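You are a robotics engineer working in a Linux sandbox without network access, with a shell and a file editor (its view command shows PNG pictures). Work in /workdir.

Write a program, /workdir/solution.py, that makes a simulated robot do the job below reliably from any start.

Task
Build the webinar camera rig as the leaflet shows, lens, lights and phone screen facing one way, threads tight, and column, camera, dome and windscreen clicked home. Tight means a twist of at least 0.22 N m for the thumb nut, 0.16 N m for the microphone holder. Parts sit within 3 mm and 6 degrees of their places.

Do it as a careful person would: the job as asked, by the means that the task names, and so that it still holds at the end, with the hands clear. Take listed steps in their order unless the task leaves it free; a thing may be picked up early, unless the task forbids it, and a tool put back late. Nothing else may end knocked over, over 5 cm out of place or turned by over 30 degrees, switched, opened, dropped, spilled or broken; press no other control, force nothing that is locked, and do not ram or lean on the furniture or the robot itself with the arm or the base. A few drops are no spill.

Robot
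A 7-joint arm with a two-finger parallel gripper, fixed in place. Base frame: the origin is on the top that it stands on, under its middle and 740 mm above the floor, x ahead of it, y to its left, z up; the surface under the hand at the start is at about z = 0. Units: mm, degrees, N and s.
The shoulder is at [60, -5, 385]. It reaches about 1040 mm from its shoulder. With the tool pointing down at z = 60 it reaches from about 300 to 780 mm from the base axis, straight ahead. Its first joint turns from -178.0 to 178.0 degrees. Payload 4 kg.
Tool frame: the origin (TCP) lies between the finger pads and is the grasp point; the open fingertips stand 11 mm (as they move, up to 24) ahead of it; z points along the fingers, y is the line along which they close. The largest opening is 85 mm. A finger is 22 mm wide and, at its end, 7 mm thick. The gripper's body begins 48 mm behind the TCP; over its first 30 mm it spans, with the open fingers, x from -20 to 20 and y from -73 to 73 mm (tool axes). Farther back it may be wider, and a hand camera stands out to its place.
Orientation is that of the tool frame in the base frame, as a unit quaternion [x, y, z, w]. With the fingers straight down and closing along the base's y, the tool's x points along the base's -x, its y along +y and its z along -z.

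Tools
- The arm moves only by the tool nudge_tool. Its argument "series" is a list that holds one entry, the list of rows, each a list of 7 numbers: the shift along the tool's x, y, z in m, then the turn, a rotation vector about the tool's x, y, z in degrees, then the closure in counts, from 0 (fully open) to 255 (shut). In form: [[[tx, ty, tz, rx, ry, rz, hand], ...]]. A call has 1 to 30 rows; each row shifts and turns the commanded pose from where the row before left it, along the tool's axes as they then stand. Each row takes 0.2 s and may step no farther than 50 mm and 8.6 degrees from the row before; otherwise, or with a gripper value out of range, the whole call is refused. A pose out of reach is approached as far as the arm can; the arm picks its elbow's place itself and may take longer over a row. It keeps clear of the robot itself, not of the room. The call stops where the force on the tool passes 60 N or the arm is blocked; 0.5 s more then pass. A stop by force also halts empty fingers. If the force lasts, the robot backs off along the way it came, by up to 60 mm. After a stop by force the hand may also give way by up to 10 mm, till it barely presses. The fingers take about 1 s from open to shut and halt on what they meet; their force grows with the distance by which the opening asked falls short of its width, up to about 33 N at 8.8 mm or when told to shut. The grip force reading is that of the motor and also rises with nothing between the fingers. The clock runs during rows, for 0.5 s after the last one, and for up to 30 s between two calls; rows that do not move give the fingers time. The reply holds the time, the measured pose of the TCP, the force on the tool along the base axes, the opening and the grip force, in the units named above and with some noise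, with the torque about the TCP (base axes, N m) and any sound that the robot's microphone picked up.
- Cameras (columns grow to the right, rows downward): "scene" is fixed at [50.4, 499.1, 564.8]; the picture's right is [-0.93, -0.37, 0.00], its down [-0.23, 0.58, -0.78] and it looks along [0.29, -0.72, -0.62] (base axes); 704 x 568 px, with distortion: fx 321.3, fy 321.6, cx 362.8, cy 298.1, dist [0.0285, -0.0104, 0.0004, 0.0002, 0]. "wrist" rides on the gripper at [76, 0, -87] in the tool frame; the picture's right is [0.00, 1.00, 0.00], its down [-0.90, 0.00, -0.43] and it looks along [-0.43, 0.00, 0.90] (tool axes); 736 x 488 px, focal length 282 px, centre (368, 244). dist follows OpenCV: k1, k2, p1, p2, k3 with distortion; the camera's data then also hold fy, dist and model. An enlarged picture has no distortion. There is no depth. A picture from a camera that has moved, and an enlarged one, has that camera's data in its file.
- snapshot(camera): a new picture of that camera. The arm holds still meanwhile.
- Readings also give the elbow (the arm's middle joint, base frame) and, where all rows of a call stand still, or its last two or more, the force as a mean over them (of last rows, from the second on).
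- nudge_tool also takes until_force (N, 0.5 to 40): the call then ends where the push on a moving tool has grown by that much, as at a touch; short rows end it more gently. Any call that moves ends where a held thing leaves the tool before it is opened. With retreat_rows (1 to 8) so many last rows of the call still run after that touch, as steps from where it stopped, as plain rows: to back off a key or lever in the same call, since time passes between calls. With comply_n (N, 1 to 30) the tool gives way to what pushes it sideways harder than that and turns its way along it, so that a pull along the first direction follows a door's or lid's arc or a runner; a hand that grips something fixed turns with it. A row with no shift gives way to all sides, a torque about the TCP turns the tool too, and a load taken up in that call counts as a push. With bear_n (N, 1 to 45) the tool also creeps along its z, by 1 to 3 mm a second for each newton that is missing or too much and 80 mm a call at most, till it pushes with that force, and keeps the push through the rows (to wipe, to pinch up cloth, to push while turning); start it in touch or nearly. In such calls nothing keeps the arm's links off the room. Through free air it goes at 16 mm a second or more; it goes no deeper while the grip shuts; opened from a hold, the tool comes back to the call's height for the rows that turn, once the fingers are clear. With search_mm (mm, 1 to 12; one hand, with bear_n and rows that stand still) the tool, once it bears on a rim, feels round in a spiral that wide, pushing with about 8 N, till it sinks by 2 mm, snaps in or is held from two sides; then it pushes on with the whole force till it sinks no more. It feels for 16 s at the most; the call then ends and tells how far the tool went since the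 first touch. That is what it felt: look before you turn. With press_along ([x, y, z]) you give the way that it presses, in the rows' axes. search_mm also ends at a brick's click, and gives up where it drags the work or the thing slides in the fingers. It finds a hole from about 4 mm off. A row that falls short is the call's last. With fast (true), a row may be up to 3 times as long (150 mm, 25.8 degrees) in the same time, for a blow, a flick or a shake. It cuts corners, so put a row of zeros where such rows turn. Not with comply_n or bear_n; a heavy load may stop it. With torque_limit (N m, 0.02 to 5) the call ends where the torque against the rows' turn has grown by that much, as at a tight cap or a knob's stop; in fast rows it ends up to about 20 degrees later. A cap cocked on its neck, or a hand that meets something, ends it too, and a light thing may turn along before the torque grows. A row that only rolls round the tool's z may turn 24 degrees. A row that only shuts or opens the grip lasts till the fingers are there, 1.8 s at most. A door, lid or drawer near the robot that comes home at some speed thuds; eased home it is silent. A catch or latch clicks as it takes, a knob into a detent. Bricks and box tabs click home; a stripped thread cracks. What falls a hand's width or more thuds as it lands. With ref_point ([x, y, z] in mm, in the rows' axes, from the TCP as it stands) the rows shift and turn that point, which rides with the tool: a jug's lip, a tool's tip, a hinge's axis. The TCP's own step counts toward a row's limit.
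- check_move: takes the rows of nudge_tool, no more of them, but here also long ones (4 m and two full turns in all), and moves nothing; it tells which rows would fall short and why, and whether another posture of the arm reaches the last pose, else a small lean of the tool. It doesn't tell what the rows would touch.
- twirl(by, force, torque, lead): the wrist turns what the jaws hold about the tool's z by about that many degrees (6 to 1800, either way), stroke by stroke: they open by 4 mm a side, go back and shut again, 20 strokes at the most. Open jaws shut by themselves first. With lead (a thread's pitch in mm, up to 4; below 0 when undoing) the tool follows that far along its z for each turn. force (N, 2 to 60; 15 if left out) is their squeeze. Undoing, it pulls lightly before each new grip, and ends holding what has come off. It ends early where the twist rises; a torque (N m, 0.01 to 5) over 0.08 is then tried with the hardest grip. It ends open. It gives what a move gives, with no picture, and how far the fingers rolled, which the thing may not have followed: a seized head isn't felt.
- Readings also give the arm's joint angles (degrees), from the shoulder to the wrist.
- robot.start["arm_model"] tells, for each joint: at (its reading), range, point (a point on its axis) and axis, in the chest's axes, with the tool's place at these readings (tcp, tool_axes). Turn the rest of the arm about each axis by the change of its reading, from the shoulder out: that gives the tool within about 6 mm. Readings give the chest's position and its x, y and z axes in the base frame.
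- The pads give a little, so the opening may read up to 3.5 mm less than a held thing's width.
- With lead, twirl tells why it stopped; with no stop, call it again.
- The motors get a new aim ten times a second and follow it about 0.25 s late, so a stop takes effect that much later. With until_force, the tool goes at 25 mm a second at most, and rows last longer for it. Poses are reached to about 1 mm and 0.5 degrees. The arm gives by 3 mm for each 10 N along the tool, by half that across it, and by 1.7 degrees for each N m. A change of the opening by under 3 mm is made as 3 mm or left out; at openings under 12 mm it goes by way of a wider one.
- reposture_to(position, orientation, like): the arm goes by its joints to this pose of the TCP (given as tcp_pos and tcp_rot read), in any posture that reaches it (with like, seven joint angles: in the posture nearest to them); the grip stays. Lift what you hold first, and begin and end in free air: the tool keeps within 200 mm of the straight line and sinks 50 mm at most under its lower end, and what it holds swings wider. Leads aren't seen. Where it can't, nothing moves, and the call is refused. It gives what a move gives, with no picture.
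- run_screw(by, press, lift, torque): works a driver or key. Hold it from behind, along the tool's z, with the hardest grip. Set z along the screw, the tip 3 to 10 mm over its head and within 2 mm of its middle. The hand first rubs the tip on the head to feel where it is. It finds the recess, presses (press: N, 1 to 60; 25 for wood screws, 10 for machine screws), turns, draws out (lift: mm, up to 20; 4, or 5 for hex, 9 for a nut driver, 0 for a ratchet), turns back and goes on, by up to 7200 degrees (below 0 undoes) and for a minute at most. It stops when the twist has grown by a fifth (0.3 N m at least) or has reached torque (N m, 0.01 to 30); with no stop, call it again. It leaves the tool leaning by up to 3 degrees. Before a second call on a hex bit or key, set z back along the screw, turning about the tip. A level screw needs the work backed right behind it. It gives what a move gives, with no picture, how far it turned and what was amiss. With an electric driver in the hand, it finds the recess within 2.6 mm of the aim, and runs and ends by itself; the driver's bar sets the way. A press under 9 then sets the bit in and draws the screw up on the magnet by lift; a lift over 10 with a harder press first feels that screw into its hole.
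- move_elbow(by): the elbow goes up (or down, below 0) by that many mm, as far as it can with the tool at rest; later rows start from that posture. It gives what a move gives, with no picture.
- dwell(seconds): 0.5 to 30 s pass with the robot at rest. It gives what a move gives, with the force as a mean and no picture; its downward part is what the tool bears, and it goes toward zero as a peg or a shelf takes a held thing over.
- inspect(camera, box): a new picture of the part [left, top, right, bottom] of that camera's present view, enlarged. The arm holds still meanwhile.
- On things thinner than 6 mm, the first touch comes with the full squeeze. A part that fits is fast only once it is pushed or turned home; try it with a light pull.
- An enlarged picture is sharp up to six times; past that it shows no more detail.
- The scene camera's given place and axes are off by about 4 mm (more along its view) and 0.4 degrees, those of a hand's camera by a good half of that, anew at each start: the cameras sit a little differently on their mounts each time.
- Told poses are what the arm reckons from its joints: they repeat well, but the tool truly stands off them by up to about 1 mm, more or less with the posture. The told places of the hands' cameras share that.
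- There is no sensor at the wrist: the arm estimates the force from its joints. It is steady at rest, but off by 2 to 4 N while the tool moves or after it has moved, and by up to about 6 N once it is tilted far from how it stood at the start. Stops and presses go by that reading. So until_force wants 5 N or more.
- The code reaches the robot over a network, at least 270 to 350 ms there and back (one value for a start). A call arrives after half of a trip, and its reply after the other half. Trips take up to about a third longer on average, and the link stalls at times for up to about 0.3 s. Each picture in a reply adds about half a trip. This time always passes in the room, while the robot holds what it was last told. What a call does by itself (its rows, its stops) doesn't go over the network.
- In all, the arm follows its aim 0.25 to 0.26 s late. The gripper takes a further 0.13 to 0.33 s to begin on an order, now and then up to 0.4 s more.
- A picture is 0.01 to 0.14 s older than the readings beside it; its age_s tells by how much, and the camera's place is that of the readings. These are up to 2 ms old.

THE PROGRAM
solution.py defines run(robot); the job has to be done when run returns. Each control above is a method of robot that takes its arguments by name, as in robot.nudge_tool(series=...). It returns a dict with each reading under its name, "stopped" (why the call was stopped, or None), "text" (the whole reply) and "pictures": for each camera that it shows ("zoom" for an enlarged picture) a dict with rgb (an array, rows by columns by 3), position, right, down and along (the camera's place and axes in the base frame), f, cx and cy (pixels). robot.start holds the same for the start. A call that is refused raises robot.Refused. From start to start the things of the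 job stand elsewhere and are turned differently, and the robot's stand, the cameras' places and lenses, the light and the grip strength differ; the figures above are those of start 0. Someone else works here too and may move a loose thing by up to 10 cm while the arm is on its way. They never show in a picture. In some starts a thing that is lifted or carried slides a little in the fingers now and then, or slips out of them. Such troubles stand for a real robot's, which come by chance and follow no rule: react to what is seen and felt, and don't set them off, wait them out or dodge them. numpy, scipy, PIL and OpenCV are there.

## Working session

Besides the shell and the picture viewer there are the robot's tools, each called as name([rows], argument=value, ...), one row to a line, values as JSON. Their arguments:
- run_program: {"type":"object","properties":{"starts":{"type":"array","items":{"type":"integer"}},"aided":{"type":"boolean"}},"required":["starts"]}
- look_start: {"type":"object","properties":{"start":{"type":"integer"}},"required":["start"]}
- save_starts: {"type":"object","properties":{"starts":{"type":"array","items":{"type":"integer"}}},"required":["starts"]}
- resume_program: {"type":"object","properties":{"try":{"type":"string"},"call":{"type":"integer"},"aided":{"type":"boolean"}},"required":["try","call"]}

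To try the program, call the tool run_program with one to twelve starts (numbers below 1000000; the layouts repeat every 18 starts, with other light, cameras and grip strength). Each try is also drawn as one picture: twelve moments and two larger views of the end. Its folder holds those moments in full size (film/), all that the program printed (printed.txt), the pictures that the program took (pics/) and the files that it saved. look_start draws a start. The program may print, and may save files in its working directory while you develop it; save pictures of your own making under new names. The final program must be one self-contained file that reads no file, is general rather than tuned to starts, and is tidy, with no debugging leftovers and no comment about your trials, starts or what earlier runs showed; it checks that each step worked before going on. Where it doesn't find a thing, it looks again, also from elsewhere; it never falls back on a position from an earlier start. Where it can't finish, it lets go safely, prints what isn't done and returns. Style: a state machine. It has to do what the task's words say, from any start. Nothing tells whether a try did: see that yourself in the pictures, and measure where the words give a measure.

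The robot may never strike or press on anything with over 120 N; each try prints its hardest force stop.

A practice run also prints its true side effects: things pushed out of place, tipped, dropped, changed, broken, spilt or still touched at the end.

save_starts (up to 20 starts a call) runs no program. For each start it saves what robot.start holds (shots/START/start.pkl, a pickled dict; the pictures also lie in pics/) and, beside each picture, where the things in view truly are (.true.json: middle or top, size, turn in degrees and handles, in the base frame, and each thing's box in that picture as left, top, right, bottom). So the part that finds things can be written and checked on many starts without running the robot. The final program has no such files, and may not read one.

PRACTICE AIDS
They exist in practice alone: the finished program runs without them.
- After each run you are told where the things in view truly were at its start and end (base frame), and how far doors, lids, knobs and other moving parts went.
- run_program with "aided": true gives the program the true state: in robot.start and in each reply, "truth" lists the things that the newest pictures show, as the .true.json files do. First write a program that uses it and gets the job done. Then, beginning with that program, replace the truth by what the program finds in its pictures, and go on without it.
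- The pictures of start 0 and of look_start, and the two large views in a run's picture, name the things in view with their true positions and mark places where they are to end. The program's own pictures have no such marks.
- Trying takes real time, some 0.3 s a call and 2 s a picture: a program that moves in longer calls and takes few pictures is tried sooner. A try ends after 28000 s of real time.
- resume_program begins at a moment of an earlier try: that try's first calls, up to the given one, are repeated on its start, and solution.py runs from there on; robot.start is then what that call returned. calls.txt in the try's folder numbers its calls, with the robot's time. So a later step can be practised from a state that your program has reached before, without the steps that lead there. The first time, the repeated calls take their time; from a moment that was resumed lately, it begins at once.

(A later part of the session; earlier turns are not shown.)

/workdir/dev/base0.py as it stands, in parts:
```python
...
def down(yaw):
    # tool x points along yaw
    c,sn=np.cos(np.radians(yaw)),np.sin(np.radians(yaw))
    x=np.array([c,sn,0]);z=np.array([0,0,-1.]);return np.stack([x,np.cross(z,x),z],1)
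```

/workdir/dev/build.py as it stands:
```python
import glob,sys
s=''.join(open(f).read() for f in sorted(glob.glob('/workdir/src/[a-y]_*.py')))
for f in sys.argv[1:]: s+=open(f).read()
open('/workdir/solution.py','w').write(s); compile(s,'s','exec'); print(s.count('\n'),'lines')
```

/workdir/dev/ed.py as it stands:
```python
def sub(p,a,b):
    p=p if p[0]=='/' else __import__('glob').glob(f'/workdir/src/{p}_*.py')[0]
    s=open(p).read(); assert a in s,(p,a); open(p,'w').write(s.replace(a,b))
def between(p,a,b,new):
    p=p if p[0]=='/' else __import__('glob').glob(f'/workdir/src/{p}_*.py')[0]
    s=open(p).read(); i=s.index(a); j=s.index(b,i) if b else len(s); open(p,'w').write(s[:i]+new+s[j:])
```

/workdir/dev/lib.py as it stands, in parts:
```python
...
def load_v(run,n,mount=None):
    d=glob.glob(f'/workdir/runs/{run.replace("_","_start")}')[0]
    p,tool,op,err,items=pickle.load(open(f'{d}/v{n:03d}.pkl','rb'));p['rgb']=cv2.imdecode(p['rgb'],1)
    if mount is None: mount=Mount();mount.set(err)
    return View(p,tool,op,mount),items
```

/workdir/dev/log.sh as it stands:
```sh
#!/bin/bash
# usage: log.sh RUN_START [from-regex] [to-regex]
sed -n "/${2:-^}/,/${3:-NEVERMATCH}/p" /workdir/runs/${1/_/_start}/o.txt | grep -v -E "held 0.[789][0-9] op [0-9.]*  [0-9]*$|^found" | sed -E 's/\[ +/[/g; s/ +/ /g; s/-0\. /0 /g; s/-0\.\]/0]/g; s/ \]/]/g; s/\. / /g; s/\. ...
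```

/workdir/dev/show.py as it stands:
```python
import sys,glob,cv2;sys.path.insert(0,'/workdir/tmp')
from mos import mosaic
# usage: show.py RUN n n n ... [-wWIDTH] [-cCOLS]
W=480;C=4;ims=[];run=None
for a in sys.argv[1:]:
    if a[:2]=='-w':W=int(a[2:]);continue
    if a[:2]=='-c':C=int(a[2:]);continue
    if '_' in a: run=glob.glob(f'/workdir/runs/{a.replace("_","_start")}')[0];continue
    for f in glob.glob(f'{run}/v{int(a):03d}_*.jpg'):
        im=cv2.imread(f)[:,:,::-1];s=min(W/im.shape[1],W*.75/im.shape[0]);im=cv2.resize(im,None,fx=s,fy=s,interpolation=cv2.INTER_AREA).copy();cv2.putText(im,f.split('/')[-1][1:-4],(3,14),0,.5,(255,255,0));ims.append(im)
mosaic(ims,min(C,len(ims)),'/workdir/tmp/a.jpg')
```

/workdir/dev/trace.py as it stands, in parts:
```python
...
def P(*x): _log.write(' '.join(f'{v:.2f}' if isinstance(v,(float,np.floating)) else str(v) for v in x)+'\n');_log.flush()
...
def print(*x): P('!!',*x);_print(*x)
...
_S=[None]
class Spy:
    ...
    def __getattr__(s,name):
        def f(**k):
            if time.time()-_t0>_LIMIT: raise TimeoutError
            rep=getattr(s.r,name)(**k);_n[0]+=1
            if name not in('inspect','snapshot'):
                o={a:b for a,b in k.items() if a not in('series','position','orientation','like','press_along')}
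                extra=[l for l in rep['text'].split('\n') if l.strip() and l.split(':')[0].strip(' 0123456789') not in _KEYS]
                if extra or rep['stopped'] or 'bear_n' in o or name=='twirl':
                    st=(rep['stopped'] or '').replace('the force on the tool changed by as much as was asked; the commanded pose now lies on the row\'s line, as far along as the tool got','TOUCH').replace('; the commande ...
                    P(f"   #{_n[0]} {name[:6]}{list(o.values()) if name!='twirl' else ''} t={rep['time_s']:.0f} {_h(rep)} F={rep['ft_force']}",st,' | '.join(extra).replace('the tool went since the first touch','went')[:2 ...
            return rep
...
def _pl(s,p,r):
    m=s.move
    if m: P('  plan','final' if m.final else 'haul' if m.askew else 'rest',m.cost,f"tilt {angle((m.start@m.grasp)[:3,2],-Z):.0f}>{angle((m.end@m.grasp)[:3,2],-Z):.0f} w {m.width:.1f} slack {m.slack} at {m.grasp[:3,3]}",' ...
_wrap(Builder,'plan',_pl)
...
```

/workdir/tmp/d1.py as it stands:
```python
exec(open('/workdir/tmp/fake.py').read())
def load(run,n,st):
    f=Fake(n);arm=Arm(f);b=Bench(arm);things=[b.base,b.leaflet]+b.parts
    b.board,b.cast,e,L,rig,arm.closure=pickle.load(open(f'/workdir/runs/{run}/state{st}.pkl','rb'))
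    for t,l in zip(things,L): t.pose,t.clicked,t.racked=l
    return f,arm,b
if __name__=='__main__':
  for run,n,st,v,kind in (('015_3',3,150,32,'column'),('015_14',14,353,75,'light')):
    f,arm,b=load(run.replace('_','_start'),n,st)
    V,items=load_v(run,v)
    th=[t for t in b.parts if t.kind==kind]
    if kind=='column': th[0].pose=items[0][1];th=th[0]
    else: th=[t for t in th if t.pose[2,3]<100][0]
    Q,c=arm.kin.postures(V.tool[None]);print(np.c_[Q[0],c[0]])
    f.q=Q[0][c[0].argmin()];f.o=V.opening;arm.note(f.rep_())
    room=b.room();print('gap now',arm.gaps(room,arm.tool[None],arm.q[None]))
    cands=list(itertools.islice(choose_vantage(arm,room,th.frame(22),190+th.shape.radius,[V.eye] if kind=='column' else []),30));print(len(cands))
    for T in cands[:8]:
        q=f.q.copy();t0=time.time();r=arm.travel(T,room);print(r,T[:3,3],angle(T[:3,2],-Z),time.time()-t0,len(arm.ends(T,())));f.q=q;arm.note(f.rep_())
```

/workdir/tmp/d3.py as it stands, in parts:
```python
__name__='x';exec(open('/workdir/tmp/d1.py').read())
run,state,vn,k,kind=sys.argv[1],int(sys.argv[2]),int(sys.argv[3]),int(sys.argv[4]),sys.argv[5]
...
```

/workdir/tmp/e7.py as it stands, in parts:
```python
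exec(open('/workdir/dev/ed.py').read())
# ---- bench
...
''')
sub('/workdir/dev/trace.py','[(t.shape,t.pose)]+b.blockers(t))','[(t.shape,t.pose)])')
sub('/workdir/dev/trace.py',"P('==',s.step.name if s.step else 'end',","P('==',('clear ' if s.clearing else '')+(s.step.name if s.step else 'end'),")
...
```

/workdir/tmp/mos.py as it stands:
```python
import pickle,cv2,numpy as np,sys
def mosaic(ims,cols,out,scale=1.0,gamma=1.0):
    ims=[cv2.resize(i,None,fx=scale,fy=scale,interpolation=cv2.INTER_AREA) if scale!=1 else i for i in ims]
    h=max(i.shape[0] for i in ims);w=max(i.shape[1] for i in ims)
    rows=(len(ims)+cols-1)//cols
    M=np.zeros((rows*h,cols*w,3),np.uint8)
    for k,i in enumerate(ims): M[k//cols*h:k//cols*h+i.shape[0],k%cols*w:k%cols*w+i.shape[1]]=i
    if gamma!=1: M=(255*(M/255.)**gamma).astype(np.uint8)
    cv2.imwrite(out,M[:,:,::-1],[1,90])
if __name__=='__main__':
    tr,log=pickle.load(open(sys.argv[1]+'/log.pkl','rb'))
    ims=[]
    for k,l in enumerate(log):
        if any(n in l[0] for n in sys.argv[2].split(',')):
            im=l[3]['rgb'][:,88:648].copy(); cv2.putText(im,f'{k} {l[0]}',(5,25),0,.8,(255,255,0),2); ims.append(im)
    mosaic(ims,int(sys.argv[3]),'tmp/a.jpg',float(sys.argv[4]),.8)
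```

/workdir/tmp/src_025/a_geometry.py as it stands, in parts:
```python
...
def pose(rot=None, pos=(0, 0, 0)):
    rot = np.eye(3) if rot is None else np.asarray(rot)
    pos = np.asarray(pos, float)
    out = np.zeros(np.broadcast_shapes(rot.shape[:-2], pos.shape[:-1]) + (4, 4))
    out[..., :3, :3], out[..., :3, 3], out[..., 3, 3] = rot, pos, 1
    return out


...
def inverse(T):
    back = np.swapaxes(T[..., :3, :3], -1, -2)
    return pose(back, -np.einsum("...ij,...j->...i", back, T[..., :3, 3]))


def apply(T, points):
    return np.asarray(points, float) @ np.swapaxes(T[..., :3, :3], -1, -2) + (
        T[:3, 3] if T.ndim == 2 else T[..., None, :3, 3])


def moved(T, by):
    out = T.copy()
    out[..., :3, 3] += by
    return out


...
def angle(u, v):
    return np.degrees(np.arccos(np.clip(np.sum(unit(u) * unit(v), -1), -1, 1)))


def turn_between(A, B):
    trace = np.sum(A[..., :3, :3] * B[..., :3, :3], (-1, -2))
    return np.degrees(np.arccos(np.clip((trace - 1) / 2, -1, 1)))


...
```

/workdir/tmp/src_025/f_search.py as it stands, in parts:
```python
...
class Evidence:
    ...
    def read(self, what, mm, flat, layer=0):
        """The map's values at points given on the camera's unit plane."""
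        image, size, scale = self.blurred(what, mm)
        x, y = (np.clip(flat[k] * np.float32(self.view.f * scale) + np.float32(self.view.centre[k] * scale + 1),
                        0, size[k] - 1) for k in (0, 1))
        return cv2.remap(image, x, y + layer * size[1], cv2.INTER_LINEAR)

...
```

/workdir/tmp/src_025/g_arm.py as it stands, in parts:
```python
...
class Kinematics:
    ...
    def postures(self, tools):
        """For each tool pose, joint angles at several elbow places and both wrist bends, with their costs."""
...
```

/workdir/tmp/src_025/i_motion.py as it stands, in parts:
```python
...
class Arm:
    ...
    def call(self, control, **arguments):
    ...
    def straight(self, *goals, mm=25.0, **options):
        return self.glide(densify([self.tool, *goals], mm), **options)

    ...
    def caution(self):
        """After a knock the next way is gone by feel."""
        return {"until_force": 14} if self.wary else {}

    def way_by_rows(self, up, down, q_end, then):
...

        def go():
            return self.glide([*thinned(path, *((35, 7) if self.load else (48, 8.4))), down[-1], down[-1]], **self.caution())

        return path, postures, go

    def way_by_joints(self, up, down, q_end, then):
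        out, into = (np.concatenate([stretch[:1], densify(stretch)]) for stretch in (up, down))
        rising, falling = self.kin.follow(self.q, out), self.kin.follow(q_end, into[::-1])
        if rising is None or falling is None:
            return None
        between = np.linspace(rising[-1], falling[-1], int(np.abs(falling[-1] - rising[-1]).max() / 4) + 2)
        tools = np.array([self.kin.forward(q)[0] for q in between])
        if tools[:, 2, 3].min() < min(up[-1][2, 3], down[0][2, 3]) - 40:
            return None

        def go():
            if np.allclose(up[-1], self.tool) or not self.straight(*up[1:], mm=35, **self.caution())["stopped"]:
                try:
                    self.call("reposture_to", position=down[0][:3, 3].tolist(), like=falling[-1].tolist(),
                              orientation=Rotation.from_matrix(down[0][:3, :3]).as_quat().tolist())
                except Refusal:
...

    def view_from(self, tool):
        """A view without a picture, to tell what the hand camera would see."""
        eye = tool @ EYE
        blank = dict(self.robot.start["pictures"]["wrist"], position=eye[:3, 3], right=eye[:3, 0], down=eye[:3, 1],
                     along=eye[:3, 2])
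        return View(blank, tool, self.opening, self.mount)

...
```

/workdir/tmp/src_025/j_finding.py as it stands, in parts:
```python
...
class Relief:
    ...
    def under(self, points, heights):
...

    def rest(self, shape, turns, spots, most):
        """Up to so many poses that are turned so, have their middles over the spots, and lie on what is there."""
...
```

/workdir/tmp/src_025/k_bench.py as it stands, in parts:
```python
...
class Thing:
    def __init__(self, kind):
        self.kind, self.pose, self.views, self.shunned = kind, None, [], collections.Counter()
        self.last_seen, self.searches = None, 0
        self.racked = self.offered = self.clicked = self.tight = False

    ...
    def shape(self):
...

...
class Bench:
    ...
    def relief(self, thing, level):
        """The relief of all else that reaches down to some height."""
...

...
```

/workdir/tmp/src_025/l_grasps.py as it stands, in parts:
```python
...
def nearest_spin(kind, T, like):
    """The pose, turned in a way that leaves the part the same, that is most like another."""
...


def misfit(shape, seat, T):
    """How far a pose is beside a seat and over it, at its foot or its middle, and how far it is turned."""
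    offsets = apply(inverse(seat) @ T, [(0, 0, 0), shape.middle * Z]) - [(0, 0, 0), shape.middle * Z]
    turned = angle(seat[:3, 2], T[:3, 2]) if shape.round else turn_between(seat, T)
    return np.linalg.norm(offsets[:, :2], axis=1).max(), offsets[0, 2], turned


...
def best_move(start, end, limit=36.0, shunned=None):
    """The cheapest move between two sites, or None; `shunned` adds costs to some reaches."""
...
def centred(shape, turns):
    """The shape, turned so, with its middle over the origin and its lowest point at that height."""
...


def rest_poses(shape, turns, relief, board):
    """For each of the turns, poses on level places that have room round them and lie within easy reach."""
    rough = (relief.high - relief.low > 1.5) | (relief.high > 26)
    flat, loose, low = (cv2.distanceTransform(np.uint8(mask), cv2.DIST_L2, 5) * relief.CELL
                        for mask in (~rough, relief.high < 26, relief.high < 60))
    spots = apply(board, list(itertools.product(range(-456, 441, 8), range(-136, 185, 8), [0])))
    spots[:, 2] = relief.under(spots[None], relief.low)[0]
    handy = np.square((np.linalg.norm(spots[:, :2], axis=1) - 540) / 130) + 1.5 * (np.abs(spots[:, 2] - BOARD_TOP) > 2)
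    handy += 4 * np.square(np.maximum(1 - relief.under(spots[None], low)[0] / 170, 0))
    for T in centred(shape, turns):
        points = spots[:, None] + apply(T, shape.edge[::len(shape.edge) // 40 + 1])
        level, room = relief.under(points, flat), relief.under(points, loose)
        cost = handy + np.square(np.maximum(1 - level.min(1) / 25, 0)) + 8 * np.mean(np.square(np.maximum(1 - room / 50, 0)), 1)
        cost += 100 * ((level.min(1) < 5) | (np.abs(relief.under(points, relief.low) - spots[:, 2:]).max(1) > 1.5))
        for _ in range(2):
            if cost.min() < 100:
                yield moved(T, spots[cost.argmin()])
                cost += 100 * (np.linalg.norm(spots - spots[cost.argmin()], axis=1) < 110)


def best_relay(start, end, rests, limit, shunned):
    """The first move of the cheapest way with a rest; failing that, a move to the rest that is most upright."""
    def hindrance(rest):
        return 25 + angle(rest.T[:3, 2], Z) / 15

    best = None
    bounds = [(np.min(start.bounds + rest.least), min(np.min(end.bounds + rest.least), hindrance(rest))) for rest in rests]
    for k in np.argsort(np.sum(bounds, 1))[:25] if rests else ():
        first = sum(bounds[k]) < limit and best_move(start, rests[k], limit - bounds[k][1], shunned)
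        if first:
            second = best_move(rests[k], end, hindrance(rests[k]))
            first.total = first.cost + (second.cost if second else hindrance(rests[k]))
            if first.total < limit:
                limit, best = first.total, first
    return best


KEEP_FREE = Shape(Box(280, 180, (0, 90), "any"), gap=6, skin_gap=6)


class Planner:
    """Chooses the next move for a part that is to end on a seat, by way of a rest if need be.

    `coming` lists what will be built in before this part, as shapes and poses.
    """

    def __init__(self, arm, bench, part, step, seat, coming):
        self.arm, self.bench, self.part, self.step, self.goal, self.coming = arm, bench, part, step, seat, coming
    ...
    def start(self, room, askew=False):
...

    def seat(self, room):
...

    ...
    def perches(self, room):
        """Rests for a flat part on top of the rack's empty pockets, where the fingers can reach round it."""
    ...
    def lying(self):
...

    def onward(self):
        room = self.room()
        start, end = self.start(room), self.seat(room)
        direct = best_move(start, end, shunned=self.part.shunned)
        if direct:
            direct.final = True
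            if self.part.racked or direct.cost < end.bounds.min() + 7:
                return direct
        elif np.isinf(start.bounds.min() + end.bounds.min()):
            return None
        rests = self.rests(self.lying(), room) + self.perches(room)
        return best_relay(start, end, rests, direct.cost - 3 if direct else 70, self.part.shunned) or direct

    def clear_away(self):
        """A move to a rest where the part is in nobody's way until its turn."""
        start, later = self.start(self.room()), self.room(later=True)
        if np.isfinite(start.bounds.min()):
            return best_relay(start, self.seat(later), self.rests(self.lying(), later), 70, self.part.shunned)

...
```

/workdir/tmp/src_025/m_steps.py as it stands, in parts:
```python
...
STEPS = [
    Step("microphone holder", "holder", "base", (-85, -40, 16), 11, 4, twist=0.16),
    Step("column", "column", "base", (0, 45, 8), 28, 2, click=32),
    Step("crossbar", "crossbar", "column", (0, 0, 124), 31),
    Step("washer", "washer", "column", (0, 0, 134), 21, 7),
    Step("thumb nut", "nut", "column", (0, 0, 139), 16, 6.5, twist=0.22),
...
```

```bash
cd /workdir && cat src/j_finding.py src/c_parts.py; for s in 54 56 57 58 59; do W=120 dev/log.sh 025_$s "== end" | awk '/review/ && ($(NF-7)<0.6 || 1)' | cut -c1-90 | head -0; done
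```

```text
# ----------------------------------------------------------- finding things

def tilts(*degrees):
    return [np.array([np.sin(a), 0, np.cos(a)]) for a in np.radians(degrees)]


ANY_WAY_UP = [X, -X, Y, -Y, Z, -Z, *sphere_points(30)]
# For each kind: the paint that gives it away, and its directions that may point up when it lies about.
CLUES = {
    "holder": ("teal", tilts(0, 25, 90, 155, 180)), "column": (None, tilts(0, 86)),
    "crossbar": ("blue", [Z, -Z]), "washer": ("white", tilts(0, 25, 90)), "nut": ("orange", tilts(0, 25, 90)),
    "camera": ("black", ANY_WAY_UP), "dome": ("red", tilts(0, 70, 90, 110, 180)), "light": ("black", ANY_WAY_UP),
    "diffuser": ("cream", [Z, Y, X]), "cradle": ("green", ANY_WAY_UP), "microphone": (None, tilts(0, 70, 90, 105, 180)),
    "phone": (None, [Z, Y, -Y]), "windscreen": ("yellow", tilts(0, 25, 70, 90, 110, 180)),
}
COARSE_TO_FINE = [(4, 5), (4, 4), (2.5, 3), (2.5, 3), (2.5, 2), (1.5, 2), (1.5, 1.5), (1.5, 1)]
FINE = [(1.5, 2), (1.5, 1.5), (1.5, 1), (0.8, 1), (0.8, 0.7), (0.8, 0.5), (0.8, 0.3)]


class Relief:
    """A height map of the desk with the known things on it."""

    CELL, CORNER, SIZE = 2.0, np.array([-600, -300]), (300, 600)

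    def __init__(self, board, things):
        self.to_board = inverse(board)
        heights = np.zeros(self.SIZE, np.float32)
        for shape, T in [(MAT, board), *things]:
            own = np.zeros_like(heights)
            points = apply(self.to_board @ T, shape.cloud)
            cells = np.clip(((points[:, :2] - self.CORNER) / self.CELL).round().astype(int), 0, np.array(self.SIZE[::-1]) - 1)
            np.maximum.at(own, (cells[:, 1], cells[:, 0]), points[:, 2])
            span = int(shape.skin_gap / self.CELL) + 2 | 1
            heights = np.maximum(heights, cv2.morphologyEx(own, cv2.MORPH_CLOSE, np.ones((span, span))))
        self.low, self.high = cv2.erode(heights, np.ones((3, 3))), cv2.dilate(heights, np.ones((3, 3)))

    def under(self, points, heights):
        cells = (apply(self.to_board, points)[..., :2] - self.CORNER) / self.CELL
        return sample(heights, cells)

    def rest(self, shape, turns, spots, most):
        """Up to so many poses that are turned so, have their middles over the spots, and lie on what is there."""
        turns = moved(turns, -apply(turns, shape.middle[None])[:, 0] * (1, 1, 0))
        points = apply(turns, shape.edge[::len(shape.edge) // 40 + 1])
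        random, found = np.random.default_rng(0), []
        for spot in spots * (1, 1, 0):
            pick = random.permutation(len(turns))[:most // len(spots) + 1]
            heights = np.max(self.under(points[pick] + spot, self.low) - points[pick, :, 2], 1)
            found.append(moved(turns[pick], spot + heights[:, None] * Z))
        return np.concatenate(found)

    def misfit(self, shape, poses):
        """A penalty for poses that sink into what is there, or float over it."""
        points = apply(poses, shape.edge[::len(shape.edge) // 70 + 1])
        sunk = np.clip(self.under(points, self.low) - points[..., 2] - 1.5, 0, 10).mean(1)
        points = np.hstack([points, apply(poses, shape.middle + CORNERS * np.minimum(shape.high - shape.middle, 7))])
        afloat = np.clip((points[..., 2] - self.under(points, self.high)).min(1) - 3, 0, 15)
        return 0.25 * sunk + 0.015 * afloat


def mat_grey(view, board, usual):
    """The mat's colour in a view, which tells its exposure and its cast."""
    pixels = np.dstack(np.meshgrid(*(np.arange(6, n, 12) for n in view.size))).reshape(-1, 2)
    pixels = pixels[view.free[pixels[:, 1], pixels[:, 0]] > 0]
    tones = np.log(cv2.blur(view.rgb, (5, 5))[pixels[:, 1], pixels[:, 0]] + 4.0)
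    spots = np.abs(apply(inverse(board @ shift(0, 45)), view.on_plane(pixels, BOARD_TOP))[:, :2])
    on_mat = np.all(np.abs(apply(inverse(board), view.on_plane(pixels, BOARD_TOP))[:, :2]) < BOARD_HALF, 1)
    on_mat &= np.any(spots > (140, 90), 1)
    casts = tones - tones.mean(1, keepdims=True)
    if usual is not None:
        on_mat &= np.linalg.norm(casts - usual, axis=1) < 0.08
    if on_mat.sum() < 150:
        return (USUAL_CAST if usual is None else usual) + np.percentile(tones.mean(1), 55)
    return np.median(casts[on_mat], 0) + np.percentile(tones[on_mat].mean(1), 60)


USUAL_CAST = np.array([0.13, 0.0, -0.13])


def votes_for(paint, points, evidence):
    """How much the views speak for the paint at each point."""
    votes = shown = 0
    for e in evidence:
        local = apply(inverse(e.view.camera), points)
        flat = (local[:, :2] / np.maximum(local[:, 2:], 1)).T[:, :, None].astype(np.float32)
        reads = np.hstack([[e.read((paint,), 4, part), e.read("open", 0, part)] for part in np.array_split(flat, 8, 1)])
        votes, shown = votes + (reads[0] * reads[1])[:, 0], shown + reads[1, :, 0]
    return votes / (shown + 0.7)


def search(kind, evidence, relief, spots, seeds=(), blockers=()):
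    """The likeliest pose of a part that rests at one of the spots, and its agreement with the pictures."""
    shape, (paint, ups) = SHAPES[kind], CLUES[kind]
    spots = np.column_stack([spots[:, :2], relief.under(spots[None], relief.low)[0]])
    spots[(spots[:, 2] > 24) & (spots[:, 2] < 140), 2] = 24
    if paint:
        middles = spots + Z * np.clip(np.min(shape.high - shape.low) / 1.5, 0, 22)
        votes = votes_for(paint, middles, evidence)
        if kind == "light":
            votes = np.maximum(votes, votes_for("lamp", middles, evidence) - 0.3)
        spots = spots[np.argsort(-votes)[:int(shape.radius ** 2 / (3 if paint == "black" else 12)) + 25]]
    turns = standings(ups, np.clip(700 / shape.radius, 9, 24), shape.round)
    poses = relief.rest(shape, turns, spots, 160000)
    poses = poses[np.argsort(-scores(shape, poses, evidence, 4, stride=3))[:12000]]
    rate, upright = rating(shape, evidence, relief), poses[:, 2, 2] > 0.95
    poses = np.concatenate([distinct(shape, group, rate(group, 4), count, 0.3 * shape.radius)
                            for group, count in ((poses[upright][:1000], 8), (poses[~upright][:4000], 28)) if len(group)])
    poses, merits = evolve(shape, poses, rate, COARSE_TO_FINE)
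    poses = np.array([*distinct(shape, poses, merits, 8, 0.2 * shape.radius), *seeds])
    poses, merits = evolve(shape, poses, rate, FINE)
    rivals = [*distinct(shape, poses, merits, 3, 0.2 * shape.radius), *half_turns(shape, poses[merits.argmax()]) * 2]
    poses, merits = evolve(shape, np.array(rivals), rate, COARSE_TO_FINE[2:5] + FINE)
    rivals = distinct(shape, poses[merits > merits.max() - 0.4], merits[merits > merits.max() - 0.4], 6, 0.2 * shape.radius)
    views = [e.view for e in evidence]
    fits = np.array([refine(shape, T, views, (1.5, 1), leeway(1.5, 4), blockers=blockers, most=200) for T in rivals])
    T = fits[np.argmax(supports(shape, fits, views, blockers) + 0.25 * rate(fits, 1.5))]
    T = refine(shape, right_way_round(kind, T, evidence, blockers)[0], views, (1, 0.7), leeway(1.5, 4), blockers=blockers)
    return T, agreement(shape, T, views, blockers)


def rating(shape, evidence, relief):
    return lambda poses, blur: scores(shape, poses, evidence, blur) - relief.misfit(shape, poses) + 0.02 * poses[:, 2, 2]


def half_turns(shape, T):
    """The poses that look much like this one."""
    centre = pose(None, shape.skin.mean(0))
    return [T @ centre @ turn(axis, 180) @ inverse(centre) for axis in ([X] if shape.round else [X, Y, Z])]


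def pink_back(T, evidence):
    """How much the views speak for a phone's pink back being on the side where a pose has it."""
    merit = 0
    for e in evidence:
        side = unit(apply(inverse(T), e.view.eye) - SHAPES["phone"].middle)[1]
        face = apply(T, list(itertools.product((-20, 0, 20), [4.4 * np.sign(side)], (45, 60, 75, 90, 105))))
        merit += np.clip(side, -0.3, 0.3) * votes_for("pink", face, [e]).mean()
    return merit


def right_way_round(kind, T, evidence, blockers):
    """The pose or its look-alike, whichever the pictures speak for, and whether they leave no doubt of that."""
    shape, axis = SHAPES[kind], {"holder": X, "cradle": X, "phone": Z}.get(kind)
    if axis is None:
        return T, True
    twin = T @ shift(*shape.middle) @ turn(axis, 180) @ shift(*-shape.middle)
    if kind == "phone":
        lead = pink_back(T, evidence)
    else:
        lead = np.subtract(*supports(shape, (T, twin), [e.view for e in evidence], blockers))
    return T if lead > -0.02 else twin, abs(lead) > 0.05


def straightened(picture):
    """A picture of the fixed camera as a view without distortion."""
    if "dist" in picture:
        lens, plain = (np.array([[picture["f"], 0, picture["cx"] - 0.5], [0, fy, picture["cy"] - 0.5], [0, 0, 1]])
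                       for fy in (picture["fy"], picture["f"]))
        picture = dict(picture, rgb=cv2.undistort(picture["rgb"], lens, np.array(picture["dist"], float), None, plain))
    return View(picture, None, None, Mount())


ON_THE_LEVEL = np.diag([1, 1, 0, 0, 0, 1.0])
LANDMARKS = [(SHAPES["crossbar"], HOMES["crossbar"][0]), (SHAPES["base"], BASE_ON_BOARD), (RACK, np.eye(4))]


def find_board(views, near=None):
    """The board's pose and its score, by the crossbar, the base, the mat and the rack on it."""
    def rate(boards, blur):
        return sum(scores(shape, boards @ T, evidence, blur) for shape, T in [*LANDMARKS, (MAT, np.eye(4))])

    if near is not None:
        evidence = [Evidence(v, mat_grey(v, near, None), np.linalg.norm(v.eye - near[:3, 3])) for v in views]
        boards, merits = evolve(SHAPES["base"], np.array([near] * 4), rate, [(6, 9), (6, 6), *COARSE_TO_FINE], ON_THE_LEVEL)
        return boards[merits.argmax()], merits.max()
    evidence = [Evidence(v, USUAL_CAST + np.log(np.median(v.rgb) + 4), 600) for v in views]
    spots = np.array([(x, y, 25) for x in range(-900, 901, 10) for y in range(-900, 901, 10) if 200 < np.hypot(x, y) < 950])
    spots = spots[np.argsort(-votes_for("blue", spots, evidence))[:350]] - 5 * Z
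    bars = (pose(None, spots)[:, None] @ turn(Z, np.arange(0, 360, 6))).reshape(-1, 4, 4)
    boards = bars @ inverse(HOMES["crossbar"][0])
    boards = boards[np.argsort(-scores(SHAPES["crossbar"], bars, evidence, 9, stride=3))[:3000]]
    boards = distinct(SHAPES["base"], boards, rate(boards, 9), 12, 40)
    boards, merits = evolve(SHAPES["base"], boards, rate, [(9, 9), (9, 7), (6, 6), (6, 4), (4, 4), (4, 3)], ON_THE_LEVEL)
    return boards[merits.argmax()], merits.max()


def find_leaflet(evidence, middle, extent):
    """The leaflet's pose and its score; it stands within some mm of a pose of its lower edge."""
    shape, offsets = SHAPES["leaflet"], np.arange(-extent, extent + 1, 15)
    places = np.array([middle @ shift(x, y) for x in offsets for y in offsets])
    poses = (places[:, None] @ turn(Z, np.arange(-45, 46, 5)) @ LEAFLET_LEAN).reshape(-1, 4, 4)

    def rate(tried, blur):
        return scores(shape, tried, evidence, blur)

    poses = distinct(shape, poses, scores(shape, poses, evidence, 9, stride=2), 5, 30)
    poses, merits = evolve(shape, poses, rate, [(9, 10), (9, 7), (6, 6), (6, 4), (4, 4), (4, 3)], ON_THE_LEVEL)
    return poses[merits.argmax()], merits.max()


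# ------------------------------------------------------------------- parts
# Each part's frame: origin under its middle as built in, z up, the front towards -y.

FORWARD = turn(X, 90)
SHAPES = {
    "base": Shape(
        Box(260, 160, (2, 16), "slate"), Box(38, 38, (16, 36), "black").at(0, 45),
        Lathe([(4, 16), (4, 25.8), (3, 27)], "metal").at(-85, -40),
        Box(20.8, 20.8, (8, 36)).at(0, 45), Box(80, 26, (7, 16)).at(80, -40), gap=3, skin_gap=7),
    "holder": Shape(rod(16.7, 0, 40, "teal"), rod(11.7, 16, 40), rod(4.3, 0, 12)),
    "column": Shape(
        Box(20, 20, (0, 120), "metal"), Box(35.6, 35.6, (120, 124), "metal"), Box(14, 14, (124, 132), "metal"),
        Lathe([(4, 132), (4, 154), (3.2, 155)], "metal")),
    "crossbar": Shape(
        Box(270, 30, (0, 10), "blue"), Box(40, (-75, -15), (0, 10), "blue"),
        Box(22, 22, (10, 18), "black").at(-115), Box(22, 22, (10, 18), "black").at(115),
        Box(14.8, 14.8, (0, 10)), Box(12.6, 12.6, (0, 10)).at(0, -58),
        Box(11, 11, (0, 18)).at(-115), Box(11, 11, (0, 18)).at(115), gap=2.5, skin_gap=5),
    "washer": Shape(rod(14, 0, 5, "white"), rod(4.5, 0, 5), skin_gap=3),
    "nut": Shape(rod(16.7, 4, 18, "orange"), rod(9, 0, 4, "orange"), rod(4.3, 0, 18)),
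    "camera": Shape(
        RoundedBox(58, 34, (9, 49), 4, "black"), Box(12, 12, (0, 9), "metal"),
        Lathe([(3.6, 49), (3.6, 55), (2.6, 56)], "metal"),
        rod(16, 17, 25, "metal", shift(z=29) @ FORWARD), rod(14.5, 25, 32, "metal", shift(z=29) @ FORWARD)),
    "dome": Shape(Lathe([(8.9, 0), (8.9, 18.2), (4.9, 23)], "red"), rod(3.7, 0, 9), gap=1.5, skin_gap=3),
    "light": Shape(
        Box(74, (-2, 12), (23, 73), "black"), Box(74, 24, (17, 23), "black"), Box(10, 10, (0, 17), "metal"),
        *(Box(5, (-12, -2), (23, 73), "black").at(x) for x in (-34.5, 34.5)),
        *(Box(5, (-12, -7.6), (23, 73), "black").at(x) for x in (-29.5, 29.5)),
        Box(59.6, (-2, -1), (24.7, 71.2), "lamp"), seams=True),
    "diffuser": Shape(Box(61.8, 4.2, (0, 66), "cream")),
    "cradle": Shape(Box(78, 24, (0, 9), "green"), Box(78, 24, (9, 34), "green"), Box(67.8, 10.8, (9, 34)), seams=True),
    "microphone": Shape(rod(11, 0, 61, "metal"), Lathe([(9.5, 61), (9.5, 85.7), (7.5, 88)], "black")),
    "phone": Shape(Box(65.6, 8.8, (0, 134), "pink"), Box(64.2, (-4.4, -4), (1, 133), "black"),
                   rod(2.6, 4, 4.5, "metal", shift(z=130) @ FORWARD), gap=3, skin_gap=6),
    "windscreen": Shape(rod(18, 0, 28, "yellow"), Lathe([(18, 28), (16, 36), (9.7, 40.5), (7.5, 41.3), (0.5, 42)], "yellow"),
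                        rod(9.8, 0, 26), seams=True),
}


# The board's frame: origin on the desk under its middle, turned like the base on it.
BOARD_HALF, BOARD_TOP = np.array([410, 165]), 8.0
JOB_HALF_WIDTH, JOB_BACK = 560, 590  # the walls and other people's things lie beyond
BASE_ON_BOARD = shift(0, 45, BOARD_TOP)
MAT = Shape(Box(*2 * BOARD_HALF, (0, BOARD_TOP), "mat"), gap=8, skin_gap=20)
POCKETS = [((-300, 90), 23.4, 23.4, 20), ((-200, 90), 21.4, 21.4, 22), ((-210, -15), 13.4, 13.4, 10),
           ((210, -30), 11.4, 11.4, 18), ((320, -30), 11.4, 11.4, 18), ((210, -120), 63.4, 5.6, 22),
           ((320, -120), 63.4, 5.6, 22), ((320, 85), 67.6, 10.8, 22)]
RACK = Shape(
    *(Box(w + 12, d + 12, (8, 8 + h), "wood").at(*at) for at, w, d, h in POCKETS),
    *(Box(w, d, (8, 8 + h)).at(*at) for at, w, d, h in POCKETS),
    *(Box(10, 44, (8, 20), "wood").at(x, -82) for x in (-60, 60)), Box(48, 10, (8, 20), "wood").at(0, -122),
    *(rod(3, 8, 11, "wood").at(*at) for at in ((-300, -20), (-330, -115), (-260, -115))),
    rod(3, 8, 21, "wood").at(-190, -115), gap=2.5)
SHAPES["leaflet"] = Shape(Box(420, (0, 3), (4, 306), "paper"), gap=8, skin_gap=12)
LEAFLET_LEAN = turn(X, -30)
# Where on the board the kit keeps its parts.
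HOMES = {"crossbar": [shift(0, -82, 20)], "washer": [shift(-190, -115, 16)], "phone": [shift(320, 85, 8)],
         "diffuser": [shift(x, -120, 8) for x in (210, 320)], "light": [shift(x, -30, 9) for x in (210, 320)],
         "camera": [shift(-210, -15, 9)], "column": [shift(-200, 90, 8)], "microphone": [shift(-300, 90, 8)]}
RACKED = ("crossbar", "washer", "phone", "diffuser")
```

```bash
cd /workdir && cat > tmp/e1.py <<'EOF'
exec(open('/workdir/dev/ed.py').read())
between('l','    for T in centred(shape, turns):\n        points = spots[:, None]','KEEP_FREE = ','''    for T in centred(shape, turns):
        points = spots[:, None] + apply(T, shape.edge[::len(shape.edge) // 40 + 1])
        level, room = relief.under(points, flat), relief.under(points, loose)
        cost = handy + np.square(np.maximum(1 - level.min(1) / 25, 0)) + 8 * np.mean(np.square(np.maximum(1 - room / 50, 0)), 1)
        footprint, chosen = 4 * np.unique(np.round(apply(T, shape.cloud) * (0.25, 0.25, 0)), axis=0), []
        for spot in spots[np.argsort(np.where(level.min(1) < 5, np.inf, cost))[:np.sum(level.min(1) >= 5)]]:
            if all(np.linalg.norm(spot - other) > 110 for other in chosen) and relief.under((spot + footprint)[None], flat).min() > 3:
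                chosen.append(spot)
                yield moved(T, spot)
            if len(chosen) == 2:
                break


def best_relay(start, end, rests, limit, shunned):
    """The first move of the cheapest way by one rest, or None."""
    best, bounds = None, [(np.min(start.bounds + rest.least), np.min(end.bounds + rest.least)) for rest in rests]
    for k in np.argsort(np.sum(bounds, 1))[:25] if rests else ():
        first = sum(bounds[k]) < limit and best_move(start, rests[k], limit - bounds[k][1], shunned)
        second = first and best_move(rests[k], end, limit - first.cost)
        if second:
            limit, best = first.cost + second.cost, first
    return best


def best_detour(start, end, rests, shunned):
    """The first move of the cheapest way by up to two rests; failing that, a move to the rest that is most upright."""
    def total(rest):
        costs = [move.cost + lasts[last].cost + 5 for last in handiest if (move := best_move(rest, last, 20))]
        costs += [lasts[rest].cost] if rest in lasts else []
        return firsts[rest].cost + min(costs, default=45 + angle(rest.T[:3, 2], Z) / 15)

    firsts = {rest: move for rest in rests if (move := best_move(start, rest, shunned=shunned))}
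    lasts = {rest: move for rest in rests if firsts and (move := best_move(rest, end))}
    handiest = sorted(lasts, key=lambda rest: lasts[rest].cost)[:16]
    return firsts.get(min(firsts, key=total, default=None))


''')
sub('l','''        rests = self.rests(self.lying(), room) + self.perches(room)
        return best_relay(start, end, rests, direct.cost - 3 if direct else 70, self.part.shunned) or direct
''','''        self.part.dead_ends.append(self.part.pose)
        return self.relay(start, end, self.rests(self.lying(), room) + self.perches(room), direct)

    def relay(self, start, end, rests, direct=None):
        """A move to a rest, if that is better than the direct one; never to where the part has been stranded before."""
        kind, shunned = self.part.kind, self.part.shunned
        rests = [rest for rest in rests if not any(alike(kind, rest.T, T) for T in self.part.dead_ends)]
        move = best_relay(start, end, rests, direct.cost - 3 if direct else 40, shunned)
        return move or direct or best_detour(start, end, rests, shunned)
''')
sub('l','''            return best_relay(start, self.seat(later), self.rests(self.lying(), later), 70, self.part.shunned)''',
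'''            return self.relay(start, self.seat(later), self.rests(self.lying(), later))''')
sub('l','''def misfit(shape, seat, T):''','''def alike(kind, A, B):
    return np.linalg.norm((A - B)[:3, 3]) < 20 and turn_between(nearest_spin(kind, A, B), B) < 15


def misfit(shape, seat, T):''')
sub('k','self.last_seen, self.searches = None, 0','self.last_seen, self.searches, self.dead_ends = None, 0, []')
between('i','''        def go():
            if np.allclose(up[-1], self.tool)''','    def view_from','''        def go():
            if np.allclose(up[-1], self.tool) or not self.straight(*up[1:], mm=35, **self.caution())["stopped"]:
                if not self.reposture([*tools[:-1], down[0]], between):
                    return False
            return self.reply["stopped"] or self.straight(*down[1:], down[-1], down[-1], mm=35, **self.caution())

        return np.concatenate([out, tools, into]), np.concatenate([rising, between, falling[::-1]]), go

    def reposture(self, tools, postures):
        """Goes along a way by the joints, in stages if the robot won't go it at once; tells whether it would."""
        try:
            self.call("reposture_to", position=tools[-1][:3, 3].tolist(), like=postures[-1].tolist(),
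                      orientation=Rotation.from_matrix(tools[-1][:3, :3]).as_quat().tolist())
        except Refusal:
            half = len(tools) // 2
            return half > 4 and self.reposture(tools[:half + 1], postures[:half + 1]) and (
                self.reply["stopped"] or self.reposture(tools[half:], postures[half:]))
        return True

''')
sub('/workdir/dev/trace.py',"""            rep=getattr(s.r,name)(**k);_n[0]+=1
""","""            try: rep=getattr(s.r,name)(**k);_n[0]+=1
            except s.Refused as e: P('   REFUSED',name,str(e)[:200],_S[0].arm.q,np.array(k.get('like',0)));raise
""")
EOF
python3 tmp/e1.py && python3 dev/build.py dev/trace.py && cat > tmp/p6.py <<'EOF'
__name__='x';exec(open('/workdir/tmp/d1.py').read())
run,state,vn=sys.argv[1],int(sys.argv[2]),int(sys.argv[3])
f,arm,b=load(run.replace('_','_start'),4,state)
V,items=load_v(run,vn)
part=min([t for t in b.parts if t.kind=='light'],key=lambda t:t.pose[2,3]);part.pose=items[0][1]
step=STEPS[8];seat=[t for t in b.parts if t.kind=='crossbar'][0].pose@step.place
for _ in range(5):
    t0=time.time();m=Planner(arm,b,part,step,seat,[]).onward()
    print(m.final,round(m.cost,1),f"tilt {angle((m.start@m.grasp)[:3,2],-Z):.0f}>{angle((m.end@m.grasp)[:3,2],-Z):.0f} w {m.width:.1f}",apply(inverse(b.board),m.end[:3,3]).round(),m.end[2,:3].round(),(b.board[:3,:3].T@m.end[:3,2]).round(1),round(time.time()-t0))
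    if m.final: break
    part.pose=m.end
EOF
export OMP_NUM_THREADS=1; timeout 280 python3 tmp/p6.py 025_55 328 78; timeout 280 python3 tmp/p6.py 025_55 328 68
```

```text
2946 lines
False 5.6 tilt 15>75 w 56.0 [-274.  -32.   45.] [1. 0. 0.] [0.5 0.9 0. ] 6
True 9.6 tilt 30>90 w 56.0 [115.  90. 142.] [-0. -0.  1.] [0. 0. 1.] 2
False 7.0 tilt 15>75 w 56.0 [-274.  -32.   45.] [1. 0. 0.] [0.5 0.9 0. ] 15
True 9.6 tilt 30>90 w 56.0 [115.  90. 142.] [-0. -0.  1.] [0. 0. 1.] 2
```

```bash
cd /workdir && export OMP_NUM_THREADS=1; for s in 54 56 57 58 59; do echo S$s; W=100 dev/log.sh 025_$s "== end" | grep review | awk '{printf "%s; ", $0}' | sed 's/ review//g' | cut -c1-1000; echo; done; W=170 dev/log.sh 025_58 "== left light" "== left diff"
```

```text
S54
 base 0.69 1215 [-0.3 1 1][0 -0.3 0];  microphone holder 0.77 373 [0.3 0.6 -0.3][0 -0.5 -1.9];  column 0.72 317 [-0.7 -1.2 3.6][-0.5 0.4 0.2];  crossbar 0.74 922 [0 0.7 1.1][-0.1 0.3 0.1];  washer 0.76 76 [-0.5 0.9 -0.7][1.7 1.1 0];  thumb nut 0.75 328 [0.1 0.7 -0.4][-0.3 1 0.6];  camera 0.63 803 [0 0.9 0.5][0.5 0.1 0.3];  dome 0.69 308 [0.4 0.5 0.5][-0.4 -1.2 -2.5];  left light 0.60 1176 [-0.6 0.2 -0.4][-0.4 0.6 0];  right light 0.66 1230 [-0.2 0.2 0.2][-0.1 0.3 0.3];  left diffuser 0.82 289 [-1.3 -0.4 0.1][-0.7 0.9 0.3];  right diffuser 0.83 328 [-0.8 0.2 -0.2][-0.4 0.6 -0.2];  cradle 0.69 566 [0.5 1.4 0.3][0 -0.3 -0.5];  microphone 0.64 61 [0.1 0.1 0][1.3 -0.3 0.2];  phone 0.72 646 [1 1 -0.2][0.1 -0.4 -0.7];  windscreen 0.75 463 [0 -0.1 -0.1][-1.1 -0.5 0.9]; 

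S56
 base 0.80 1198 [0.3 0.2 -0.1][0.3 0 -0.1];  microphone holder 0.85 240 [0.5 0.5 -0.5][0.2 0.4 -1];  column 0.76 356 [1 -0.9 -0.2][-0.6 -0.2 -0.5];  crossbar 0.92 968 [0.5 -0.1 0][-0.5 0.1 -0.2];  washer 0.82 64 [0.5 -0.3 -0.4][-1.3 -0.4 0.2];  thumb nut 0.82 322 [0.5 0.2 -0.1][-0.4 0.5 2.1];  camera 0.74 666 [0 0 -0.2][-0.8 0.4 0];  dome 0.77 316 [0.2 0.1 -0.2][0.1 -0.3 -0.4];  left light 0.78 1192 [1 0.2 0.3][0.1 -0.3 0.8];  right light 0.80 1154 [0.1 0.5 0][0.1 0.1 -0.2];  left diffuser 0.88 307 [1 -0.2 -0.4][-0.1 -0.3 0.1];  right diffuser 0.87 292 [0.3 0.1 -1.1][0.3 -0.1 0.2];  cradle 0.84 354 [0.5 0.4 -1.3][0.5 -0.6 -0.2];  microphone 0.66 32 [-0.7 1.2 0][0.7 0.9 0.2];  phone 0.73 537 [0.5 0.3 -0.6][0.2 -0.1 0.4];  windscreen 0.88 384 [0.3 -0.1 0][-0.2 -0.1 0.4]; 

S57
 base 0.79 1047 [-0.1 0.6 -0.5][0 0 0];  microphone holder 0.76 355 [-0.2 0.8 -0.3][0.3 -0.3 -3.4];  column 0.75 265 [-0.2 -0.9 -0.1][-0.7 0 0.1];  crossbar 0.84 928 [0 0 -0.4][0.1 0 0];  washer 0.81 54 [-0.2 -0.1 -0.7][-0.8 -1.6 0.2];  thumb nut 0.79 324 [0.1 -0.3 -0.4][-1.9 -0.3 -0.9];  camera 0.68 734 [-0.4 -0.4 -0.1][-1 0.2 -0.5];  dome 0.70 311 [-0.2 0.3 -0.3][0.3 -0.3 -2.1];  left light 0.73 1181 [-0.1 -0.1 -1.1][-0.7 0.1 -0.3];  right light 0.75 1194 [-1 -0.3 0.5][-0.1 0.1 0.2];  left diffuser 0.86 273 [0.4 0.5 -0.6][0.2 -0.3 0];  right diffuser 0.85 298 [-0.3 0.3 -0.7][0.2 -0.3 0.4];  cradle 0.72 476 [-1.1 0.4 -2.7][-0.6 1.2 -0.4];  microphone 0.67 62 [-3.1 2.6 0.3][2.1 3.3 -1.7];  phone 0.70 544 [-0.4 0.5 -1.5][0.1 0 0.9];  windscreen 0.82 470 [-0.1 0.2 -0.3][-0.3 0 0]; 

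S58
 base 0.83 1176 [0.2 0.2 -0.4][0 0 0];  microphone holder 0.84 333 [0.2 -0.2 -0.4][-0.3 -0.1 -1.6];  column 0.79 285 [-1.2 -0.3 -1.7][-0.1 0.7 -0.6];  crossbar 0.88 985 [-0.5 0.1 0.1][0.1 0.9 -0.1];  washer 0.71 52 [0 0 0.1][-0.6 -0.1 0];  thumb nut 0.86 328 [-0.1 0 -0.1][-0.1 0.8 -0.1];  camera 0.72 781 [-0.4 0.3 -0.2][0.1 0.3 0];  dome 0.74 246 [0.1 0.1 -0.4][0.2 -0.5 0.3];  left light 0.75 1269 [-0.4 -0.6 -0.9][-0.2 0.1 0];  right light 0.78 1211 [0.7 0.5 -0.5][0.5 -0.5 -0.2];  left diffuser 0.85 303 [-0.8 -0.4 -0.7][0 0.5 -0.1];  right diffuser 0.90 289 [1.6 -0.1 0][-0.2 -1.6 0.1];  cradle 0.76 563 [-0.6 0.3 -0.8][-0.3 -0.5 -0.1];  microphone 0.64 46 [-1.7 0.9 -0.1][1.3 3 -0.1];  phone 0.61 717 [-1 0.5 -1.1][0 0.2 -0.1];  windscreen 0.89 471 [0 0 -0.5][0.5 -0.3 1.6]; 

S59
 base 0.76 1153 [0.8 -0.3 -0.7][0.4 0 0];  microphone holder 0.83 208 [0.8 0.1 -1.1][0.3 0.4 -1.7];  column 0.77 359 [0.5 -1.4 -1.2][-0.8 -0.1 0.4];  crossbar 0.87 998 [0.3 -0.3 0.1][0.2 0.2 0];  washer 0.76 73 [0.2 0 -0.1][-0.9 0.2 0];  thumb nut 0.83 309 [0.5 0 0][0.5 -0.4 -0.1];  camera 0.74 616 [0.3 0.1 -0.4][0 0 0];  dome 0.74 318 [0.4 0.1 0.1][0.1 -0.3 0.7];  left light 0.81 1203 [0.1 -0.4 0][0.4 0 -0.2];  right light 0.80 1200 [0 0.3 -0.5][0.6 0 -0.3];  left diffuser 0.86 316 [0.6 -0.4 -0.3][-0.4 -0.2 0.1];  right diffuser 0.83 284 [-0.1 -0.3 -0.4][0 -0.2 0.1];  cradle 0.81 406 [0.2 -0.2 -0.8][0 0.1 0.5];  microphone 0.70 43 [-0.2 0.1 0][1.2 0.5 -0.2];  phone 0.78 572 [1 0.3 -1][0.2 -0.4 0.9];  windscreen 0.85 427 [0.5 0.3 -0.7][0.1 -0.1 1]; 

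== left light call 263 base [0 0 0][0 0 0] t 741.80 cpu 116 real 1535
 examine light 0.57 [210 -27 45] tilt 10 [3.8 0.2 0.5][15.9 1.2 -178.9] [53 54]
 plan final 1.72 tilt 25>15 w 74.0 slack 7.0 at [0 -1 48.6] cpu 118
 confirm True 0.39 [-0.8 -0.5 0][-0.4 1.4 -1.4] 55
 held SLID 0.57 op 74.00 [-0.9 0.1 -2.9][0.3 2.3 -0.6] 56
 held 0.37 op 74.00 57
 held SLID 0.47 op 74.00 [-2.5 -0.7 12.5][-0.3 -1.1 0.6] 58
 held 0.45 op 74.00 59
 aligned: seat moved [-0.3 0 0] off [0.5 0.7 20.5][-0.1 -0.5 -0.3]
 #293 [7] t=792 h=13.5 F=[-1.2 -1.8 0.8] row 5: TOUCH 
 #295 [9 3.5] t=811 h=13.1 F=[-1.0 5.5 6.1] went: [-1.4 -2.4 0.0]
 held 0.47 op 74.00 60
 NOT IN [-1.8 -5.1 21.1][-0.5 0.3 -0.9] 
 held 0.46 op 74.00 61
 held 0.45 op 74.00 62
 aligned: seat moved [-0.1 0.1 -0.1] off [-0.5 0.6 19.9][-0.3 0 0]
 #309 [7] t=827 h=13.4 F=[-1.1 0.5 1.4] row 6: TOUCH 
 #311 [9 3.5] t=839 h=13.4 F=[-0.2 1.7 6.6] went: [5.1 6.0 0.3]
 held 0.50 op 74.00 63
 NOT IN [4.8 5.2 21.5][-0.5 0 -0.1] 
 held 0.44 op 74.00 64
 held 0.46 op 74.00 65
 aligned: seat moved [0 -0.2 -0.1] off [0.4 0.8 20.3][0.3 0 0.3]
 #325 [7] t=854 h=13.5 F=[0.5 -1.0 1.2] row 5: TOUCH 
 #327 [9 3.5] t=868 h=5.8 F=[0.9 -0.7 0.6] row 8: SANK went: [7.9 0.7 -7.6]
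 held 0.49 op 74.00 66
 NOT IN [9.9 1.2 24.1][-0.1 0 0.5] 
 held 0.43 op 74.00 67
 held 0.45 op 74.00 68
 aligned: seat moved [-0.4 -0.2 0] off [-0.3 -0.1 19.8][0.1 -0.2 -0.2]
 #340 [7] t=882 h=13.3 F=[0.4 -1.4 0.6] row 6: TOUCH 
 #342 [9 3.5] t=902 h=13.1 F=[-1.5 0.4 7.9] went: [0.7 -0.3 0.0]
 held 0.50 op 74.00 69
!! left light: the part doesn't go in
 held 0.49 op 74.00 70
 held 0.49 op 74.00 71
 examine light 0.66 [-128 -101 21] tilt 90 [-0.9 -0.3 14.2][-139.1 -3.9 106.6] [72 73]
 plan rest 5.66 tilt 35>60 w 56.0 slack 7.0 at [23.2 17.5 45] [-101.7 -80.3 45.1] cpu 141
 confirm True 0.75 [-0.3 -0.2 -1.8][-3.9 0.8 0.9] 74
 #373 [5] t=961 h=0.4 F=[-0.4 1.4 -0.8] row 8: TOUCH 
 examine light 0.79 [-119 -112 45] tilt 90 [-0.4 -0.3 -0.7][-0.3 0.4 0.4] [77 78]
 plan final 3.58 tilt 45>45 w 14.0 slack 7.0 at [4.7 5 74.9] cpu 145
 confirm True 0.76 [-0.1 -0.1 -0.2][-0.1 -0.1 -0.1] 79
 held 0.75 op 13.90 [0.7 -0.1 0.4][0.4 0 0.4] 80
 aligned: seat moved [-0.4 -0.2 -0.1] off [0.6 0.5 20.1][-0.1 -0.1 0.1]
 #395 [7] t=1003 h=0.3 F=[0.5 0.2 -1.1] row 10: TOUCH 
 inserted [0.1 -0.5 0.3][0 -0.2 0.1] 
 seat True 0.71 [-0.2 -0.1 0.7][0.1 0.4 0] [82 83]
== right light call 402 base [0 0 0][0 0 0] t 1009.70 cpu 148 real 2138
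 examine light 0.76 [377 -79 20] tilt 90 [0.2 -0.3 1.2][0 -1.1 -0.1] [84 85]
 plan rest 3.38 tilt 30>30 w 74.0 slack 7.0 at [0 14.7 47.7] [-104.4 -77.7 20.1] cpu 152
 confirm True 0.81 [0 0 -0.2][0.2 0.1 0] 86
 held SLID 0.86 op 74.00 [-4 0.2 9][-1.3 0.4 -1.6] 88
 #420 [5] t=1050 h=1.8 F=[-0.4 -0.6 0.6] row 8: TOUCH 
 examine light 0.78 [-136 -96 20] tilt 89 [0 -0.5 -2.3][-0.6 -0.2 -0.3] [89 90]
 plan final 3.29 tilt 44>45 w 74.0 slack 7.0 at [0 11 41.9] cpu 156
 confirm True 0.79 [0.1 -0.1 -0.3][-0.7 0.2 0.1] 91
 held SLID 0.84 op 74.00 [-0.5 0.2 0][-2.6 2.9 -2.4] 92
 held 0.85 op 74.00 [0.2 -0.2 0.1][0.1 -1.1 0.6] 93
 aligned: seat moved [0 0.1 -0.2] off [-0.2 0.6 21.2][-0.1 -0.1 0.3]
 #443 [7] t=1087 h=0.1 F=[0.0 1.3 1.6] row 10: TOUCH 
 inserted [0.6 0.2 0.1][0.1 -0.2 -0.2] 
 seat True 0.75 [-0.8 -0.3 0.5][-0.5 1.1 -2.7] [94 95]
== left diffuser call 450 base [0 0 0][0 0 0] t 1094.20 cpu 160 real 2285
```

```bash
cd /workdir && export OMP_NUM_THREADS=1; python3 dev/show.py 025_58 53 54 55 56 58 59 -c3 -w600; python3 - <<'EOF'
import json,glob
print(glob.glob('/workdir/runs/025_start58/*')[:0], [f for f in glob.glob('/workdir/runs/025_start58/*') if not f.split('/')[-1].startswith(('v','state'))])
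EOF
```

```text
[] ['/workdir/runs/025_start58/film', '/workdir/runs/025_start58/calls.txt', '/workdir/runs/025_start58/solution.py', '/workdir/runs/025_start58/survey.pkl', '/workdir/runs/025_start58/printed.txt', '/workdir/runs/025_start58/pics', '/workdir/runs/025_start58/o.txt', '/workdir/runs/025_start58/film.png']
```

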